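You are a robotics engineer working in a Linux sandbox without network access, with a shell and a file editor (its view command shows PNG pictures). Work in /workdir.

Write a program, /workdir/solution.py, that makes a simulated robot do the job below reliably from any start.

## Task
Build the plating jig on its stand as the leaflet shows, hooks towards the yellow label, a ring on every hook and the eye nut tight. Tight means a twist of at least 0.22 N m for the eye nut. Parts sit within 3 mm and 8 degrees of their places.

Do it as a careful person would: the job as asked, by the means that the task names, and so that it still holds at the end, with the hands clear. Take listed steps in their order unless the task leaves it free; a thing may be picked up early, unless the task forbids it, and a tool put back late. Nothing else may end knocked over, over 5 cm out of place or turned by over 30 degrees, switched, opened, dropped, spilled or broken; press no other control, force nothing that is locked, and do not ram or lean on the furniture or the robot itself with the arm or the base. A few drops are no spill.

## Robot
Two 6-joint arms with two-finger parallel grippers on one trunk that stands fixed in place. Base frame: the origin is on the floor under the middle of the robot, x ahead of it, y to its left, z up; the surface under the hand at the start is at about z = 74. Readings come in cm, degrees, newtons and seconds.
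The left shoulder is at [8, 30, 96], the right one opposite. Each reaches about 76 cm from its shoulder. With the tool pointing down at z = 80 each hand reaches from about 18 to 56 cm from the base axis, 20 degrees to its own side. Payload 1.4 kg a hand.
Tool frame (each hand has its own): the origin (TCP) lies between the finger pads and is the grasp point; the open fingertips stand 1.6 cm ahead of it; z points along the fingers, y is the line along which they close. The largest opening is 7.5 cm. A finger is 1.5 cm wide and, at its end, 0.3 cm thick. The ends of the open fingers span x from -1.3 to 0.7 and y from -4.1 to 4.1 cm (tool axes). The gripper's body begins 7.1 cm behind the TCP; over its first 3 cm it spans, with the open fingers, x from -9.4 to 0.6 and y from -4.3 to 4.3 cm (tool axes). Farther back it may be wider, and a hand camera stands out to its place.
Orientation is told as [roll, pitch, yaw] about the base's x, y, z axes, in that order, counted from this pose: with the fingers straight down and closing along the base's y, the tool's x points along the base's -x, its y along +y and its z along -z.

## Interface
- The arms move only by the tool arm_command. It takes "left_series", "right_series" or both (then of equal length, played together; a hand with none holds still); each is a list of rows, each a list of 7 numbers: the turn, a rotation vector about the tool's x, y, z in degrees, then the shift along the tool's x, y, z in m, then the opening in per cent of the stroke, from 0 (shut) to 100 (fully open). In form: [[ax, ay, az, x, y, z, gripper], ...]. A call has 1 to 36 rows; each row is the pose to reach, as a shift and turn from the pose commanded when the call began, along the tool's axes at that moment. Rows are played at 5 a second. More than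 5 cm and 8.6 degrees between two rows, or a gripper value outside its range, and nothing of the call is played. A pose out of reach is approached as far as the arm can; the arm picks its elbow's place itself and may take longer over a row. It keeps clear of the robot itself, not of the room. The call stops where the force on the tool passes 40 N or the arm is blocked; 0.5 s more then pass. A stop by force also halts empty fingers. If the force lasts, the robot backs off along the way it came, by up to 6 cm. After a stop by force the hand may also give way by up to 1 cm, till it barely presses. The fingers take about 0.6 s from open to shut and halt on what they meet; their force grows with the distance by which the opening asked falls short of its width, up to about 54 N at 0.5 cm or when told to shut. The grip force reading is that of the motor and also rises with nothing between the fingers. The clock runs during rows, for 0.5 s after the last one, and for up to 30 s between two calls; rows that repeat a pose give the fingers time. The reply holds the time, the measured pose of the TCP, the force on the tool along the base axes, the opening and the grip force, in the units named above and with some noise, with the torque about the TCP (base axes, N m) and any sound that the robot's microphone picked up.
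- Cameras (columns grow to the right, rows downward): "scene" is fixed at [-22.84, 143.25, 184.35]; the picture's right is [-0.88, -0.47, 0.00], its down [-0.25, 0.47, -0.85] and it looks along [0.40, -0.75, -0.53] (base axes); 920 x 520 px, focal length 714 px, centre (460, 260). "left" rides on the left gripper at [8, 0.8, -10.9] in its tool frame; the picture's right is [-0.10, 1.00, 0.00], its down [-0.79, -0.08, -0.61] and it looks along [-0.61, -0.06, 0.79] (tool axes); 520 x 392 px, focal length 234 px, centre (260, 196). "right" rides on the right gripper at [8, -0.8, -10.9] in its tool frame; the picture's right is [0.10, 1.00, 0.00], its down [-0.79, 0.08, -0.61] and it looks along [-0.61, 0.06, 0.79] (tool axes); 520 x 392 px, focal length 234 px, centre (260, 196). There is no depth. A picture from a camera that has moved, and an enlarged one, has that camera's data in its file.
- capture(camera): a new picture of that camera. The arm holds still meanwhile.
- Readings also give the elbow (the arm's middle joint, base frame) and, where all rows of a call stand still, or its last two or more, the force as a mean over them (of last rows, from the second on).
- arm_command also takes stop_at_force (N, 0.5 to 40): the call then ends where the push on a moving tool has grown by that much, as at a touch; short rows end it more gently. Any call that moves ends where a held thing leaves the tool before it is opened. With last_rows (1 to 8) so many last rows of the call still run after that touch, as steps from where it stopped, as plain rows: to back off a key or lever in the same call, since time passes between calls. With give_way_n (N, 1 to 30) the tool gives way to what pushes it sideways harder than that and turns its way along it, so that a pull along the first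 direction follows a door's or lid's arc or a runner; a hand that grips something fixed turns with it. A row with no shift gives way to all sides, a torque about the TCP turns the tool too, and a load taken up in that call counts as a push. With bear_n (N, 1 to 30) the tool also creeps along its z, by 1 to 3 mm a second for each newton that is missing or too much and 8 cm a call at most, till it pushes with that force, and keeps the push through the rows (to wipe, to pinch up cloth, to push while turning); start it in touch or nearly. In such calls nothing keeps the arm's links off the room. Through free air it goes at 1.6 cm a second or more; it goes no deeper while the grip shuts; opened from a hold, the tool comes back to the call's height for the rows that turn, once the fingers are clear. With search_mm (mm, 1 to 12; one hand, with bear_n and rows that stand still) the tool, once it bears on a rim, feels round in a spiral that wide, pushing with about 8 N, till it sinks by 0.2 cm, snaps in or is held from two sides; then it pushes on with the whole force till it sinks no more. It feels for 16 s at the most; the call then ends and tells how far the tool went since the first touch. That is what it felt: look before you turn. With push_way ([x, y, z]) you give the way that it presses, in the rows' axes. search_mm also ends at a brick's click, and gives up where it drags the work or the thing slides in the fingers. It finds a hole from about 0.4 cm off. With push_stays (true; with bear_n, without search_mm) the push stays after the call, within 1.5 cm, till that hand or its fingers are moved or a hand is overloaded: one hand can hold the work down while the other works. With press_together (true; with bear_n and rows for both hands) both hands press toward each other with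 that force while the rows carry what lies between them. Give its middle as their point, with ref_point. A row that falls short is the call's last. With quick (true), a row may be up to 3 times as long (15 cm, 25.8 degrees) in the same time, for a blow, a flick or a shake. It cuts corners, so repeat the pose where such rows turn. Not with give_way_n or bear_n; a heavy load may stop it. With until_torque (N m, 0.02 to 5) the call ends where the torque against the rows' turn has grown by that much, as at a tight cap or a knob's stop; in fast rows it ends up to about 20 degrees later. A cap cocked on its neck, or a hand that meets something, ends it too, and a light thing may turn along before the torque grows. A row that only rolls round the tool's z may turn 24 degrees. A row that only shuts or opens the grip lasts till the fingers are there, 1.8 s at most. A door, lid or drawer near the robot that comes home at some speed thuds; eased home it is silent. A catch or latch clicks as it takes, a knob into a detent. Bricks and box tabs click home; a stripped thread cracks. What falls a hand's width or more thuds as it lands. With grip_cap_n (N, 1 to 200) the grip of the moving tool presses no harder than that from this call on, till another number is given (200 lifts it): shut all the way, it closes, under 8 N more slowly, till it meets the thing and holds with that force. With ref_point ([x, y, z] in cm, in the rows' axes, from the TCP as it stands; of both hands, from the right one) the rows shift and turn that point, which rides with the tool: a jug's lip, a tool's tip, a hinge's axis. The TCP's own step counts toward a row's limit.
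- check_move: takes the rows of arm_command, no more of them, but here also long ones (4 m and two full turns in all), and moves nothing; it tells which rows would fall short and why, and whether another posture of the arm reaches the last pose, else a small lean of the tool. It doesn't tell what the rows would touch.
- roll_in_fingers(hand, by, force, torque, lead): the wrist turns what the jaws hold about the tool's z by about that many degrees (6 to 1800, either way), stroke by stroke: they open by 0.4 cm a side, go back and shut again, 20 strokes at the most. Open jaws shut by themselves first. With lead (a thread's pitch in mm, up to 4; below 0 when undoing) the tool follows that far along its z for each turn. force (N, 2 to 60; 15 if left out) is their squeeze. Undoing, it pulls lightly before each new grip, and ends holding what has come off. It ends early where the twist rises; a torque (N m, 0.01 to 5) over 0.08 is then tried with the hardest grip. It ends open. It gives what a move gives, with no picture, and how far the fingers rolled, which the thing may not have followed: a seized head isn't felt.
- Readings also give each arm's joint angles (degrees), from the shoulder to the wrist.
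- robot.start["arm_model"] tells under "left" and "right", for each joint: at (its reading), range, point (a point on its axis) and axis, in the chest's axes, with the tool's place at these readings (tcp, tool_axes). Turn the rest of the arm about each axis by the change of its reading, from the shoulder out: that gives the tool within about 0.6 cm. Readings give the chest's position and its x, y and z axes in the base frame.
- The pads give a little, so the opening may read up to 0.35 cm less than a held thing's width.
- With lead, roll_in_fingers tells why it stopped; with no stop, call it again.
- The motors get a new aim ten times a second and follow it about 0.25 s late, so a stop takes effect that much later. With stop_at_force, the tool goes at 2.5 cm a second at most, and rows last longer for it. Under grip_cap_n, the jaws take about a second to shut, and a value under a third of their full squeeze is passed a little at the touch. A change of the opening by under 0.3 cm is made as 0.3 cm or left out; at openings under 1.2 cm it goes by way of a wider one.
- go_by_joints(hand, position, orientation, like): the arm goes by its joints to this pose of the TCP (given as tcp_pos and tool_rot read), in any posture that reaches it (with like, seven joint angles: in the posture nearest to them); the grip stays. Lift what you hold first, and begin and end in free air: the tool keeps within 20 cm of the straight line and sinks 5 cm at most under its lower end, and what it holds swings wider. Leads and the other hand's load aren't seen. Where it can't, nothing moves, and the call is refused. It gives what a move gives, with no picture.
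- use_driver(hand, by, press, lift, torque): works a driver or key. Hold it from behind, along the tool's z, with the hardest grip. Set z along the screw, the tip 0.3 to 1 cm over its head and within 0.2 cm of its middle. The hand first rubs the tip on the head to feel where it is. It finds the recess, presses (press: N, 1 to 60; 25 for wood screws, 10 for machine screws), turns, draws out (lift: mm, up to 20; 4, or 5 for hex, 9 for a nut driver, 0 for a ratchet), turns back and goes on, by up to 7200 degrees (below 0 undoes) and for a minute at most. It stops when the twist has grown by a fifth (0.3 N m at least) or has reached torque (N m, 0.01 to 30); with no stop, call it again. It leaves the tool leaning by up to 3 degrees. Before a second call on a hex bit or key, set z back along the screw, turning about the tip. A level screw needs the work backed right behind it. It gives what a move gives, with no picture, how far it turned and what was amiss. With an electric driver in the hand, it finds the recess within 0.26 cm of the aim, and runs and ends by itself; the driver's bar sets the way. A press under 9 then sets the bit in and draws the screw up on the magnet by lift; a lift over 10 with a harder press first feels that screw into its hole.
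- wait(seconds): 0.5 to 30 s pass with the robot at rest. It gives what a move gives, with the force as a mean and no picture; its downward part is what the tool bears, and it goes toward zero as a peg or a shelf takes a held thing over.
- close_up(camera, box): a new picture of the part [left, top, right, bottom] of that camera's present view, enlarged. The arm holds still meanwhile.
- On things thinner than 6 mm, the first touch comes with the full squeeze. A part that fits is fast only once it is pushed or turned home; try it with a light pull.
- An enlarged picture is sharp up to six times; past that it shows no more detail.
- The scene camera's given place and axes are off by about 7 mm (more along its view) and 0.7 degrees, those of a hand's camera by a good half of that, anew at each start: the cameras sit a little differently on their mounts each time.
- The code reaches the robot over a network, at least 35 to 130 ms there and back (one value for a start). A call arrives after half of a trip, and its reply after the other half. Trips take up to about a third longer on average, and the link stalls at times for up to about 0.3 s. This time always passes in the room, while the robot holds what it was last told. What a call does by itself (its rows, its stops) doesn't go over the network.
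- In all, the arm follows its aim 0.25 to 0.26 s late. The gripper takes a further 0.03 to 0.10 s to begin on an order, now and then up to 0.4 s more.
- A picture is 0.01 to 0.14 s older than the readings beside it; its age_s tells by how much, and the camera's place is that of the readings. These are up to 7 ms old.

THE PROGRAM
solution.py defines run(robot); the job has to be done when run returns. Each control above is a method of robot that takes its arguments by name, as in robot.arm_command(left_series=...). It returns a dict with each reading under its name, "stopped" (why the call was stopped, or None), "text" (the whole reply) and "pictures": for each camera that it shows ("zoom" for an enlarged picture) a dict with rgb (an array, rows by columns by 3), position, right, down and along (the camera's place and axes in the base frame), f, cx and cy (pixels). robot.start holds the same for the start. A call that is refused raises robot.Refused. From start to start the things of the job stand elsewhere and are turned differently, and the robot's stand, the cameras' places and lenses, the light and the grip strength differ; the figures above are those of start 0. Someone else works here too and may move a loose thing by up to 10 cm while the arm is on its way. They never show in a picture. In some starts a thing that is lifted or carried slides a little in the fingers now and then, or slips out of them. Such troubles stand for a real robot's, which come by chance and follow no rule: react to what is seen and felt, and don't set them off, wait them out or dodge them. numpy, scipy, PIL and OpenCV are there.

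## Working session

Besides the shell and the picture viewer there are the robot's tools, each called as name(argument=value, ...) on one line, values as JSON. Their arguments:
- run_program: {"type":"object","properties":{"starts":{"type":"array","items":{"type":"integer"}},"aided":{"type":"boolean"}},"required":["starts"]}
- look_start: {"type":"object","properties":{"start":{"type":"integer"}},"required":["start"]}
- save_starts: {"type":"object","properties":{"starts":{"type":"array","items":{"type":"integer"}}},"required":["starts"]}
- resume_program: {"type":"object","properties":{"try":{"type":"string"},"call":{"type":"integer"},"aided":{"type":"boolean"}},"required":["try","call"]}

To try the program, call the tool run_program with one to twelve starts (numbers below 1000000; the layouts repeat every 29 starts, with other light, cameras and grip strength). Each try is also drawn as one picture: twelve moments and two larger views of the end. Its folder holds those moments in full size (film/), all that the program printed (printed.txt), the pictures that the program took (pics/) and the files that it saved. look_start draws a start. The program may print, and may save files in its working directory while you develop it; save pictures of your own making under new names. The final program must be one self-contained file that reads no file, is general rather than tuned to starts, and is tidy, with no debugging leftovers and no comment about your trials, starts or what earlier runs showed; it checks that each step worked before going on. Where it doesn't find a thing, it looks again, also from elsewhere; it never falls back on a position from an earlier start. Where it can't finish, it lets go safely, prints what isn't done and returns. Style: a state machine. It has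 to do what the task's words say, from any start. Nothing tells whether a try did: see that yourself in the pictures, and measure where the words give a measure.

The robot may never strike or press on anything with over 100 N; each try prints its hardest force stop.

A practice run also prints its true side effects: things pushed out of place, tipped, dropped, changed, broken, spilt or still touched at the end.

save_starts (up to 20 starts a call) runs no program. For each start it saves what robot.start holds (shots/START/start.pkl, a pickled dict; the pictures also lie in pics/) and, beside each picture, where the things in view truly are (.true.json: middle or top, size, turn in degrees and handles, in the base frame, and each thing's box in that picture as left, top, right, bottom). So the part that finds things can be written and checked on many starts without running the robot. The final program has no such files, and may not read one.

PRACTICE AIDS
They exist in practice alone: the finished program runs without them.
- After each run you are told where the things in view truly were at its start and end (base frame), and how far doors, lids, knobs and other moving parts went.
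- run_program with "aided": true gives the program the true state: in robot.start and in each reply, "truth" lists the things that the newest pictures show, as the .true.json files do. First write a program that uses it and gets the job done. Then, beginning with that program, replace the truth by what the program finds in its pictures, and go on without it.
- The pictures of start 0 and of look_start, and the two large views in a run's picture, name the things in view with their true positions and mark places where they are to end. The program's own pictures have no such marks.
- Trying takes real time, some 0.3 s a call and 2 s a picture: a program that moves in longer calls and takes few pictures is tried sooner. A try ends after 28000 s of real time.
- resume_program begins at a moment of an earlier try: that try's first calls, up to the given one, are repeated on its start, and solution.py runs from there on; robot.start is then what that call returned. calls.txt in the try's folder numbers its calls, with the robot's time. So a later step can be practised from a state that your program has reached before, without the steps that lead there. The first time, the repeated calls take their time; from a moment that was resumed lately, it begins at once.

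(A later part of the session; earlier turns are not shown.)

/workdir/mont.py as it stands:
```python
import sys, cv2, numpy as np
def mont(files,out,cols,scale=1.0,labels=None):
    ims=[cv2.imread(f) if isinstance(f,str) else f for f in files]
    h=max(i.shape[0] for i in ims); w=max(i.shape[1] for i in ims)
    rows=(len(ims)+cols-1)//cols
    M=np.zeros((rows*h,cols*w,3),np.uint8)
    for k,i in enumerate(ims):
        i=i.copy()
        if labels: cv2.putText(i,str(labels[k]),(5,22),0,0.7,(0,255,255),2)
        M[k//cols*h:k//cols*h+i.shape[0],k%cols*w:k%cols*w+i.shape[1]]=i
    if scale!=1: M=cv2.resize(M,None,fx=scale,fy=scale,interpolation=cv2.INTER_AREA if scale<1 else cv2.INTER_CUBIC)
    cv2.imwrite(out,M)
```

```bash
cd /workdir && cat src/e_bench.py
```

```text
# ---------------------------------------------------------------- finding things

ON_TABLE = spread(0.7, 0.7, 0, 0, 0, 8.0)
LEVEL = spread(0, 0, 0.04, 0.15, 0.15, 0)
ANYWHERE = spread(4.0, 4.0, 0, 0, 0, 5.0)
FIXED = spread(0.4, 0.4, 0.05, 0.1, 0.1, 0.7)
IN_SLOT = spread(0.15, 0.08, 0.04, 2.0, 7.0, 0.7)
GUESSED = {"rack": spread(0.4, 0.4, 0, 0, 0, 2.5), "leaflet": spread(1.5, 3.0, 0.5, 0.5, 2.0, 5.0),
           "nut": spread(0.7, 0.7, 0, 0, 0, 24.0)}
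WANTED = {"stand": 1, "leaflet": 1, "tube": 3, "bar": 3, "nut": 1, "washer": 1, "rack": 1}
LEAST_LIKENESS = {"rack": 0.15, "leaflet": 0.4, **dict.fromkeys(RING_KINDS, 0.5)}
FACING_ROBOT = ("stand", "leaflet", "rack")
PROPPED_UP = spread(0.3, 0.3, 0.4, 8.0, 8.0, 0)
TIP_ALLOWANCE = 0.5
PARKED = np.array([-30.0, -45, 120, 72, 90, 0])


def resting(kind, fallen=False):
    """Poses in which a kind of thing rests on a level at z = 0."""
    flat = [shift(z=0.21) @ turn("y", 90)]
    upright = {"tube": [shift(z=TUBE_LENGTH / 2)], "washer": [shift(z=WASHER_HEIGHT / 2)]}
    toppled = {"tube": [shift(z=1.4) @ turn("x", 90)], "nut": [shift(z=1.2) @ turn("y", 101)],
               "bar": [shift(z=1.4) @ turn("y", 90), shift(z=HUB_HEIGHT) @ turn("x", 180)]}
    poses = flat if kind in RING_KINDS else upright.get(kind, [np.eye(4)])
    return poses + toppled.get(kind, []) if fallen else poses


def hook_evidence(view, T):
    """How clearly bare metal shows where the hooks of a bar at T would be, and not beside them."""
    points = np.array([[(x, place + aside, z) for place in HOOK_PLACES for x, z in HOOK_PROFILE[1:4]]
                       for aside in (0, -1.0, 1.0)])
    metal = lookup(view.paint_map("steel", 1), view.project(carry(T, points)))
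    return np.mean(metal[0] - metal[1:].mean(0))


def unexplained(view, pixels, known):
    """Those of the pixels that look at the table's level, with no known thing in the way."""
    ground = view.on_level(pixels, TABLE)
    pixels = pixels[(ground[:, 0] > 15) & (np.linalg.norm(ground - view.eye, axis=1) < 150)]
    for shape, T in known:
        pixels = pixels[np.isinf(first_hits(view, pixels, shape, T)).all(1)]
    return pixels


class Template:
    """Points on a resting thing that show its paints, and points beside it that should not."""

    steps = (1.0, 0.6, 0.4, 0.25, 0.15, 0)

    def __init__(self, kind, rest):
        self.kind, self.rest = kind, rest
        parts = [(SHAPES[ring], T) for ring, T in RING_SLOTS[::-1]] if kind == "rack" else [(SHAPES[kind], rest)]
        inner, paints = [], []
        for shape, T in parts:
            for points, paint in shape.pieces:
                count = 1 if paint == "mirror" else int(6 + np.ptp(points, axis=0).max())
                mix = RANDOM.dirichlet(np.full(len(points), 0.12 if count > 1 else 50), count)
                inner += list(carry(T, 0.9 * mix @ points + 0.1 * points.mean(0)))
                paints += ["steel" if paint == "mirror" else paint] * count
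            if shape.wire:
                line = carry(T, shape.wire[0][::3])
                line = line[line[:, 2] > 2.6] if kind == "rack" else line
                inner, paints = inner + list(line), paints + [shape.wire[2]] * len(line)
        self.inner, self.paints = np.array(inner), np.array(paints)
        self.source = np.repeat(np.arange(len(inner)), 12)
        room = 0.4 + parts[0][0].slim
        outer = self.inner[self.source] + RANDOM.normal(size=(len(self.source), 3)) * room * [1.5, 1.5, 0.5]
        distance = np.min([shape.distance(carry(inverse(T), outer)) for shape, T in parts], 0)
        beside = RANDOM.permutation(np.flatnonzero((distance > 0.7 * room) & (outer[:, 2] > 0)))[:len(inner) + 20]
        self.outer, self.source = outer[beside], self.source[beside]

    def likeness(self, view, places):
        """How well the picture matches at each place: x, y and yaw on the table."""
        T = shift(places[:, 0], places[:, 1], TABLE) @ turn("z", places[:, 2])
        inner, outer = view.project(carry(T, self.inner)), view.project(carry(T, self.outer))
        score = np.zeros(len(places))
        for paint in set(self.paints):
            image, own = view.paint_map(paint, 1), self.paints == paint
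            weight = 0.25 if paint == "steel" and self.kind == "bar" else 1.0
            seen = (lookup(image, inner[:, own]) * view.inside(inner[:, own], 0)).mean(1)
            score += weight * (seen - lookup(image, outer[:, own[self.source]]).mean(1))
        if self.kind in FACING_ROBOT:
            return score / len(set(self.paints))
        return score * (0.4 + 0.6 * ramp(lookup(view.paint_map("table", 8), outer).mean(1), 0.1, 0.4))

    def seeds(self, view, known):
        """Places that would explain pixels of the first paint."""
        paint = self.paints[0]
        shown = view.paint_map(paint, 1) > 0.5
        if self.kind not in FACING_ROBOT:
            shown &= view.paint_map(paint, 16) < 0.7
        pixels = unexplained(view, RANDOM.permutation(np.argwhere(shown))[:6000, ::-1] + 0.5, known)
        if len(pixels) < 5:
            return np.zeros((0, 3))
        _, cell, crowd = np.unique(pixels // 12, axis=0, return_inverse=True, return_counts=True)
        chance = (0.1 + lookup(view.paint_map("table", 16), pixels[None])[0]) / crowd[cell.ravel()] ** 0.7
        pixels = RANDOM.choice(pixels, 2500, p=chance / chance.sum())
        anchors = RANDOM.choice(self.inner[self.paints == paint], len(pixels))
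        widest = {"stand": 12, "rack": 12, "leaflet": 35}.get(self.kind, 180)
        yaws = RANDOM.uniform(-widest, widest, len(pixels))
        middles = view.on_level(pixels, TABLE + anchors[:, 2:]) - carry(turn("z", yaws), anchors[:, None])[:, 0]
        return np.c_[middles[:, :2], yaws]

    def guesses(self, view, known):
        """Likely poses, best first, where no known thing shows."""
        places, sway = self.seeds(view, known), 40 / SHAPES[self.kind].radius
        for size in self.steps if len(places) else ():
            score = self.likeness(view, places) - (places[:, 0] < 15) - (places[:, 0] > 95)
            places, score, best = places[np.argsort(-score)], np.sort(score)[::-1], []
            while len(places) and len(best) < 8 and score[0] > 0.15:
                best.append(places[0])
                far = np.linalg.norm(places[:, :2] - places[0, :2], axis=1) > 2.0
                places, score = places[far], score[far]
            if not best:
                return []
            places = np.repeat(best, 80, 0) + RANDOM.normal(size=(80 * len(best), 3)) * size * [1, 1, sway]
            if self.kind == "bar":
                places[::3, 2] += 180
            places = np.vstack([best, places])
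            if size == 0:
                good = self.likeness(view, np.array(best)) > LEAST_LIKENESS.get(self.kind, 0.28)
                return [shift(x, y, TABLE) @ turn("z", yaw) @ self.rest for x, y, yaw in np.array(best)[good]]
        return []


class RingTemplate(Template):
    """A lying ring mirrors its surroundings; it is told by the sharp edges on both sides of its wire."""

    steps = (0.2, 0.12, 0.06, 0)

    def __init__(self, kind, rest):
        self.kind, self.rest, self.line = kind, rest, carry(rest, SHAPES[kind].wire[0][::3])

    def seeds(self, view, known):
        pixels = unexplained(view, block(*(np.arange(12.0, size - 12, 4) for size in view.size), (0,))[:, :2], known)
        middles = view.on_level(pixels, TABLE)[:, :2]
        yaws = range(0, 120, 12) if self.kind == "triangle ring" else [0]
        places = [np.c_[middles, np.full(len(middles), yaw)] for yaw in yaws if len(middles)]
        return np.vstack([np.zeros((0, 3))] + [each[np.argsort(-self.likeness(view, each))[:200]] for each in places])

    def likeness(self, view, places):
        points = carry(shift(places[:, 0], places[:, 1], TABLE) @ turn("z", places[:, 2]), self.line)
        pixels, depth = view.project(points), np.maximum(view.local(points)[..., 2:], 2)
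        normals = unit(np.roll(pixels, 1, 1) - np.roll(pixels, -1, 1))[..., ::-1] * [-1, 1]
        half = normals * SHAPES[self.kind].wire[1] * view.focal / depth
        return np.mean([view.inside(rim) / (1 + (view.edge_distance(rim, normals) / 2) ** 2)
                        for rim in (pixels + half, pixels - half)], (0, 2))


class LeafletTemplate(Template):
    """The leaflet is told by its foot: paper above, table before it, and no paper beside it."""

    def __init__(self, kind, rest):
        self.kind, self.rest, lean = kind, rest, turn("y", 30)
        self.inner = carry(lean, block((0,), np.linspace(-19.5, 19.5, 27), (0.6, 2.0)))
        self.paints = np.full(len(self.inner), "paper")
        self.face = carry(lean, block((0,), (-20, -10, 0, 10, 20), np.linspace(3, 29, 8)))
        self.beside = carry(lean, block((0,), (-23, 23), np.linspace(1, 12, 6)))
        self.before = block((-1.5,), np.linspace(-19.5, 19.5, 27), (0,))

    def likeness(self, view, places):
        T = shift(places[:, 0], places[:, 1], TABLE) @ turn("z", places[:, 2])

        def shown(points, paint):
            pixels = view.project(carry(T, points))
            return lookup(view.paint_map(paint, 4), pixels) * view.inside(pixels, 0)

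        foot = shown(self.inner, "paper").reshape(len(T), -1, 2).mean(2) * shown(self.before, "table")
        return foot.mean(1) + 0.4 * (shown(self.face, "paper").mean(1) - shown(self.beside, "paper").mean(1))


@lru_cache(maxsize=None)
def templates(kind, fallen):
    style = RingTemplate if kind in RING_KINDS else LeafletTemplate if kind == "leaflet" else Template
    return [style(kind, rest) for rest in resting(kind, fallen)]


class Route:
    """Seeks a free way in joint angles, with random trees that grow from both of its ends."""

    sweep = np.array([1, 1, 0.8, 0.5, 0.4, 0.25])

    def __init__(self, bench, hand, goal):
        self.bench, self.hand, self.ends = bench, hand, np.array([hand.joints, goal])
        self.room_at_ends = bench.clearance(hand, self.ends, loaded=True)

    def advance(self, a, b, margin=1.5):
        """How far the arm gets from a straight towards b; near the ends of the way less room will do."""
        way = np.linspace(a, b, int(np.abs(b - a) @ self.sweep / 1.2) + 2)
        needed = np.minimum((self.room_at_ends - 0.15 + 0.08 * cdist(way, self.ends)).min(1), margin)
        for first in range(0, len(way), 24):
            tight = self.bench.clearance(self.hand, way[first:first + 24], loaded=True) < needed[first:first + 24]
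            if tight.any():
                return way[max(first + tight.argmax() - 3, 0)]
        return b

    def targets(self, count):
        """Postures to grow towards: the tool drawn up and back from either end, and others, ever farther afield."""
        hand, share = self.hand, RANDOM.uniform(-0.2, 1.2, (count, 1)).clip(0, 1)
        joints = self.ends[0] + share * (self.ends[1] - self.ends[0])
        retreats = RANDOM.uniform((-16, -10, 0), (2, 10, 26), (count, 3)) * RANDOM.uniform(0.3, 1, (count, 1))
        joints[::2] = hand.solve(shift(*retreats.T) @ hand.frames(joints)[-1])[0][::2]
        widths = np.linspace(10, 50, count) * RANDOM.uniform(0, 1, count)
        joints = np.clip(joints + widths[:, None] * RANDOM.normal(size=(count, 6)), *(USABLE + [5, -5]).T)
        same, spare = hand.solve(hand.frames(joints)[-1])
        joints = joints[(spare > 1) & (np.abs(same - joints).max(1) < 1) & (np.abs(joints[:, 0]) < 100)]
        return joints[self.bench.clearance(hand, joints, loaded=True) > 2.5] if len(joints) else joints

    def grow(self, tree, target):
        """Extends the nearest branch of a tree towards the target; returns the new branch."""
        branch = min(tree, key=lambda branch: np.abs(branch[-1] - target) @ self.sweep)
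        tree.append(branch + [self.advance(branch[-1], target)])
        return tree[-1]

    def shortened(self, way):
        """The way backwards, with its corners cut where that leaves ample room."""
        way, short = [each for a, b in zip(way, way[1:]) for each in (a, (a + b) / 2)] + way[-1:], []
        while way:
            short.append(way.pop())
            way = way[:next((k + 1 for k, point in enumerate(way[:-2])
                             if self.advance(short[-1], point, 2.4) is point), len(way))]
        return [point for before, point, after in zip([np.inf] + short, short, short[1:] + [np.inf])
                if not np.allclose(before + after, 2 * point)]

    def find(self):
        """The waypoints after the start, or None."""
        start, goal = self.ends
        if self.advance(start, goal) is goal:
            return self.ends[1:]
        trees = [[start]], [[goal]]
        for count, target in enumerate(self.targets(500)):
            side = count % 2
            mine = self.grow(trees[side], target)
            theirs = self.grow(trees[1 - side], mine[-1])
            if theirs[-1] is mine[-1]:
                way = mine + theirs[-2::-1]
                for _ in range(4 + side):
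                    way = self.shortened(way)
                return np.array(way[1:])
        return None


class Bench:
    """The two hands, the things on the table, and looking and moving among them.

    While a ring changes hands, giver holds the true shapes of the giving arm, so that the other can come close.
    While later steps are weighed, foreseen holds the room that the finished jig will take.
    """

    def __init__(self, robot):
        self.belief, self.things, self.giver, self.edges = Belief(), [], [], None
        self.surveyed, self.foreseen = False, []
        self.hands = [Hand(robot, self.belief, side) for side in SIDES]
        self.chest = shift(*robot.start["chest position"]) @ shift(6)
        self.hands[0].partner, self.hands[1].partner = self.hands[::-1]
        for hand in self.hands:
            view = View(hand.first_picture, hand.camera, hand.cast)
            self.learn_cast(hand, view)
            self.fit_fingers(hand, view)

    def nearer_first(self, y):
        return self.hands[::1 if y > 5 else -1]

    def all_of(self, kind):
        return [thing for thing in self.things if thing.kind == kind and not thing.lost]

    def solids(self, *left_out):
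        return [(thing.shape, thing.world()) for thing in self.things if not thing.lost and thing not in left_out]

    def beyond_edges(self, points):
        """How far points lie outside the part of the table on which things stood at first."""
        return (points[..., :2] @ self.edges[:, :2].T + self.edges[:, 2]).max(-1)

    def hiders(self, *left_out):
        return self.solids(*left_out) + [part for hand in self.hands for part in hand.parts()]

    def known(self, fallen):
        """Shapes that explain what a picture shows; a fallen part may lie on the rack or on the stand's plate."""
        stands, racks = (self.all_of(kind) * fallen for kind in ("stand", "rack"))
        return self.hiders(*stands, *racks) + [(POST, stand.world()) for stand in stands]

    # ------------------------------------------------------------ looking
< truncated lines 285-289 >
    def fit_fingers(self, hand, view):
        shape, T = hand.parts()[0]
        fit = Fit(view, shape, T, self.solids(), self.belief.relative(hand.tool, hand.camera, T[:3, 3])[1])
        if fit.quality > 0.7 and fit.surprise < 25:
            self.belief.absorb(hand.tool, hand.camera, fit)

    def trial(self, view, thing):
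        view.refresh()
        T = thing.world()
        return Fit(view, thing.shape, T, self.hiders(thing), self.belief.relative(thing, view.frame, T[:3, 3])[1])

    def fit(self, view, thing, least=0.5, fewest=14):
        """Fits a thing in a picture, with more and more of its slack if need be, and takes the best fit in.

        Returns whether that fit was good, or None if too little of the thing shows.
        """
        saved, tries, T = self.belief.covariance, [], thing.world()
        held_ring = thing.kind in RING_KINDS and thing.support() == "hand"
        edge_on = held_ring and abs(unit(T[:3, 3] - view.eye) @ T[:3, 0]) < 0.4
        for share in (0, 1) if thing.guessed else (0, 0.3, 0.7) if edge_on else (0, 1, 2.5):
            self.belief.covariance = saved.copy()
            thing.stir(share)
            for hand in self.hands:
                self.belief.loosen(hand.tool, hand.wobble() * 3 * share ** 2 * (view.frame is hand.camera))
            fit = self.trial(view, thing)
            unlikely = 0.04 * share + (0.25 * ramp(thing.wrenched(fit.pose), 12, 37) if held_ring else 0)
            merit = (fit.quality - unlikely) * (fit.count >= fewest + 18 * share and fit.surprise < 20)
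            tries.append((merit, fit, self.belief.covariance))
            if merit > 0.74 or fit.count < fewest / 2:
                break
        merit, fit, self.belief.covariance = max(tries, key=lambda each: each[0])
        if merit < max(least, 0.58 * (thing.kind in RING_KINDS)):
            self.belief.covariance = saved
            return False if fit.count >= fewest else None
        if thing.guessed:
            self.belief.loosen(thing, in_own_axes(ANYWHERE, pose(thing.T[:3, :3], (0, 0, 0))))
            thing.guessed = False
        self.belief.absorb(thing, view.frame, fit)
        return True

    def zoom_box(self, hand, points, margin):
        """The part of a hand's picture that holds the points with a margin in cm; None if that is all of it."""
        view = View(hand.first_picture, hand.camera, hand.cast)
        pixels = view.project(points)
        pad = margin * view.focal / np.maximum(view.local(points)[:, 2:], 5)
        low, high = np.clip((pixels - pad).min(0), 0, view.size), np.clip((pixels + pad).max(0), 0, view.size)
        size = view.size * max(((high - low) / view.size).max(), 1 / 5)
        corner = np.clip((low + high - size) / 2, 0, view.size - size)
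        return None if size[0] > 0.85 * view.size[0] else np.r_[corner, corner + size].round().astype(int).tolist()

    def look(self, hand, things, points=None, margin=1.2):
        """One enlarged picture of the things (or of these points), and for each whether it was there."""
        if points is None:
            points = np.vstack([thing.corners() for thing in things])
        view = hand.picture(self.zoom_box(hand, points, margin))
        return [self.fit(view, thing) for thing in things]

    def look_at(self, hand, thing):
        """Looks at a thing together with what it rests on; says whether it was there.

        From afar a bar may have been taken for one that lies the other way round; that is put right here.
        """
        if isinstance(thing.parent, Thing):
            return self.look(hand, [thing.parent, thing], thing.corners(), 2.5)[1]
        view, flat = hand.picture(self.zoom_box(hand, thing.corners(), 1.2)), abs(thing.T[2, 2]) > 0.9
        if thing.kind == "bar" and thing.parent is None and flat and self.hooks_lead(view, thing) < -0.25:
            thing.put(None, thing.T @ turn("z", 180), ON_TABLE + LEVEL, thing.slack)
        return self.fit(view, thing)

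    def missing(self):
        counts = dict(WANTED, **{kind: 4 for kind in RING_KINDS if self.all_of("rack")})
        return [kind for kind, count in counts.items() if len(self.all_of(kind)) < count]

    def scan(self, hand, points, fallen):
        """A wide picture refits what is known and is searched for what is missing; rings need a closer one."""
        wide = hand.picture()
        self.learn_cast(hand, wide)
        for thing in self.all_of("stand") + self.all_of("bar") + self.all_of("tube"):
            thing.stir(0.15)
            self.fit(wide, thing, 0.7, 40)
        for kind in self.missing():
            view = hand.picture(self.zoom_box(hand, points, 9.0)) if kind in RING_KINDS else wide
            for template in templates(kind, fallen):
                view.refresh()
                guesses = template.guesses(view, self.known(fallen)) if kind in self.missing() else []
                for seen in [inverse(view.camera) @ T for T in guesses[:5]]:
                    if kind in self.missing():
                        self.try_guess(hand, view, template, hand.camera.world() @ seen, fallen)

    def try_guess(self, hand, view, template, T, fallen):
        """Accepts a guessed thing if its outline fits, also in an enlarged picture, and if it has room."""
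        view.refresh()
        kind, rest = template.kind, template.rest
        ground = T @ inverse(rest)
        levels = TABLE + np.array([0, RACK_FLOOR, PLATE_TOP, RACK_TOP] if fallen else [0])
        places = [shift(*view.on_level(view.project(ground[:3, 3]), level)) @ turn("z", azimuth_of(ground[:, 0])) @ rest
                  for level in levels]
        T = next((place for place in places if not self.crowded(kind, place)), None)
        if T is None:
            return
        propped = T is not places[0]
        doubt, slack = (in_own_axes(each + propped * PROPPED_UP, rest)
                        for each in (LEVEL + GUESSED.get(kind, ON_TABLE), ON_TABLE))
        saved, known = self.belief.snapshot(), list(self.things)
        twins = [thing for thing in self.all_of(kind) if thing.parent is None and apart(thing.world(), T)[0] < 4]
        thing = twins[0] if twins else Thing(self.belief, kind, None, T, doubt)
        thing.put(None, T, doubt, FIXED if kind in FACING_ROBOT else slack)
        thing.guessed, thing.propped = True, propped
        self.things += [] if twins else [thing]
        found = self.confirm_rack(hand, thing) if kind == "rack" else self.confirm(hand, view, thing)
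        if not found or (not propped and self.crowded(kind, thing.world(), thing)):
            self.things = known
            self.belief.restore(saved)

    def crowded(self, kind, T, *left_out):
        """Whether a thing at T would stand in another."""
        balls = np.array([[0, 0, 0.3, 0.8]]) if kind in FACING_ROBOT else load_balls(kind)
        return any((shape.distance(carry(inverse(place) @ T, balls[:, :3])) - balls[:, 3]).min() < -0.3
                   for shape, place in self.solids(*left_out))

    def confirm(self, hand, view, thing):
        view.refresh()
        T = thing.world()
        if thing.kind in FACING_ROBOT:
            return self.fit(view, thing, 0.65, 60)
        shown, whole = (len(outline(view, thing.shape, T, others, 2.0)[0]) for others in (self.hiders(thing), []))
        if shown < 0.7 * whole or view.inside(view.project(carry(T, thing.shape.corners)), 0).mean() < 0.8:
            return False
        if whole > 100 and self.trial(view, thing).quality < 0.45:
            return False
        view = hand.picture(self.zoom_box(hand, carry(T, thing.shape.corners), 1.2))
        if thing.kind == "bar":
            lead = self.hooks_lead(view, thing)
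            if abs(lead) < 0.15:
                return False
            thing.T = T @ turn("z", 180 * (lead < 0))
        return self.fit(view, thing, 0.62)

    def hooks_lead(self, view, bar):
        """How much better a picture shows a bar's hooks on the side where they are believed than on the other."""
        fit = self.trial(view, bar)
        turned = Fit(view, bar.shape, fit.pose @ turn("z", 180), self.hiders(bar), spread(0.2, 1.0))
        ours, theirs = (each.quality + hook_evidence(view, each.pose) for each in (fit, turned))
        return (ours - theirs) * (max(fit.quality, turned.quality) > 0.55)

    def confirm_rack(self, hand, rack):
        """The rack's slots look alike, so it is also fitted whole slots away from the guess."""
        view = hand.picture(self.zoom_box(hand, rack.corners(), 3.0))
        self.things += [Thing(self.belief, kind, rack, slot, IN_SLOT) for kind, slot in RING_SLOTS]
        options = []
        for T in rack.T @ shift(np.array([0, -1, 1]) * SLOT_PITCH):
            rack.T = T
            options.append((self.trial(view, rack).quality, T))
        rack.T = max(options, key=lambda option: option[0])[1]
        return view.inside(view.project(rack.corners())).mean() > 0.7 and self.fit(view, rack, 0.72, 300)

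    # ------------------------------------------------------------ keeping clear

    def clearance(self, hand, joints, opening=None, left_out=(), loaded=False, alone=False):
        """Least room, up to 3 cm, round arm and hand (and load, if asked) at each set of joint angles."""
        frames = hand.frames(np.atleast_2d(joints))
        balls = hand_balls(hand.sign)
        if loaded and hand.load is not None:
            carried = load_balls(hand.load.kind)
            balls = np.vstack([balls, np.c_[carry(hand.load.T, carried[:, :3]), carried[:, 3:]]])
        opening = np.reshape(max(hand.width, hand.opening) if opening is None else opening, (-1, 1, 1))
        centres = carry(frames[-1], balls[:, :3]) + opening / 2 * balls[:, 5:] * frames[-1][:, None, :3, 1]
        centres = np.concatenate([centres] + [carry(frames[k], part[:, :3]) for k, part in ARM_BALLS.items()], 1)
        sizes = np.vstack([balls[:, 3:5]] + [part[:, 3:5] for part in ARM_BALLS.values()]).sum(1)
        radii = np.broadcast_to(sizes, centres.shape[:2])
        room = np.minimum(centres[..., 2] - TABLE - radii + TIP_ALLOWANCE * (sizes < 0.25), 3.0)
        low, high = centres.min((0, 1)) - 9, centres.max((0, 1)) + 9
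        still = self.solids(hand.load, *left_out) + [(TRUNK, self.chest)] + self.unknown_space() + self.foreseen
        for (shape, T), reach in [(each, radii) for each in still] + [(each, radii + 0.6) for each in self.giver]:
            corners = carry(T, shape.corners)
            if np.all(corners.max(0) > low) and np.all(corners.min(0) < high):
                local = carry(inverse(T), centres)
                near = (np.abs(local - shape.middle) - shape.corners[-1] + shape.middle).max(-1) < reach + room
                if near.any():
                    room[near] = np.minimum(room[near], shape.distance(local[near]) - reach[near])
        if not (alone or self.giver):
            theirs = hand.partner.bulk()
            gaps = (cdist(centres.reshape(-1, 3), theirs[:, :3]) - theirs[:, 3]).min(1)
            room = np.minimum(room, gaps.reshape(room.shape) - radii)
        return room.min(1)

    def unknown_space(self):
        """Room that may hold tall things which have not been found yet."""
        depth = 41 if not self.all_of("stand") else 58 if not self.all_of("leaflet") else None
        fog = [] if depth is None else [(FOG, shift(depth, 0, TABLE))]
        return [] if self.surveyed else fog + [(MIST, shift(z=TABLE))]

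    def make_room(self, hand, poses):
        """Parks the other hand if it is in the way at any of these tool poses."""
        joints = hand.solve(np.asarray(poses))[0]
        if np.any(self.clearance(hand, joints, loaded=True) < self.clearance(hand, joints, loaded=True, alone=True)):
            self.park(hand.partner)

    def travel(self, hand, T, insist=True):
        """Takes a hand to T through free air; if it insists, the other hand gives way."""
        goal, spare = hand.solve(T)
        if spare < 0:
            raise Trouble("a pose is out of reach")
        path = Route(self, hand, goal).find()
        if path is None and insist and not self.giver:
            self.park(hand.partner)
            path = Route(self, hand, goal).find()
        if path is None:
            raise Trouble("there is no free way")
        for way in (path, path[-1:]):
            if not hand.follow(way, 1.0 if hand.load is None else 0.8):
                raise Trouble(f"the arm did not get there: {hand.reply['stopped'] or 'out of its reach'}")
            distance, angle = apart(hand.pose(), hand.frames(goal)[-1])
            hand.adrift |= distance > 0.6 or angle > 1.8
            if not hand.adrift:
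                break

    def park(self, hand):
        if np.abs(PARKED - hand.joints).max() > 5:
            self.travel(hand, hand.frames(PARKED)[-1], insist=False)

    def go_and_see(self, hand, points, distances, elevations, azimuths=None, left_out=(), alone=False):
        """Takes a camera to the nearest free place from which the points show; says whether there is one."""
        count, target = 400, points.mean(0)
        if azimuths is None:
            azimuths = azimuth_of(target - hand.origin[:3, 3]) + np.array([-50, 50])
        limits = np.array([azimuths, elevations, distances], float)
        azimuth, elevation, distance = RANDOM.uniform(*limits.T, (count, 3)).T
        eyes = target - (turn("z", azimuth) @ turn("y", elevation))[:, :3, 0] * distance[:, None]
        poses = shift(*eyes.T) @ pointing(azimuth, 68 - elevation) @ shift(*-hand.camera.T[:3, 3])
        blockers = self.solids(*left_out) + ([] if alone else hand.partner.parts())

        def shows(eye, shapes):
            depths = [shape.depths(carry(inverse(T), eye), (points - eye) @ T[:3, :3]).min(1) for shape, T in shapes]
            return np.mean(np.min(depths + [np.ones(len(points))], 0) > 0.97) > 0.7

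        view = View(hand.first_picture, hand.camera, hand.cast)
        sight = target - view.eye
        now = *bearing(sight), np.linalg.norm(sight)
        if (np.all(np.abs(now - limits.mean(1)) < np.ptp(limits, axis=1) / 2 + 3) and view.local(target)[2] > 0
                and view.inside(view.project(points), 30).all() and shows(view.eye, blockers + hand.parts())):
            return True
        joints, spare = hand.solve(poses)
        usable = np.flatnonzero(spare > 5)
        usable = usable[np.argsort(np.abs(joints[usable] - hand.joints).max(1))][:100]
        for k in usable[self.clearance(hand, joints[usable], alone=alone) > 2.5] if len(usable) else []:
            if shows(eyes[k], blockers):
                try:
                    if alone:
                        self.make_room(hand, [poses[k]])
                    self.travel(hand, poses[k], insist=alone)
                except Slip:
                    raise
                except Trouble as trouble:
                    print(f"going to look: {trouble}")
                    return False
                return True
        return False
```

```bash
cd /workdir && cat /tmp/mv.py; ls runs/029_start177 | grep -E '^o2(2[5-9]|3[0-9])' | tr '\n' ' '; python /tmp/mv.py 029_start177 225 226 227 229 233 237
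```

```text
import sys;sys.path.insert(0,'/workdir')
from mont import mont
run=sys.argv[1];ks=[int(k) for k in sys.argv[2:]]
mont([f'/workdir/runs/{run}/o{k:03d}.jpg' for k in ks],'/workdir/v/a.png',4 if len(ks)>6 else 3,0.8 if len(ks)>6 else 1,ks)
o225.jpg o226.jpg o227.jpg o228.jpg o229.jpg o230.jpg o231.jpg o232.jpg o233.jpg o234.jpg o235.jpg o236.jpg o237.jpg o238.jpg o239.jpg 
```

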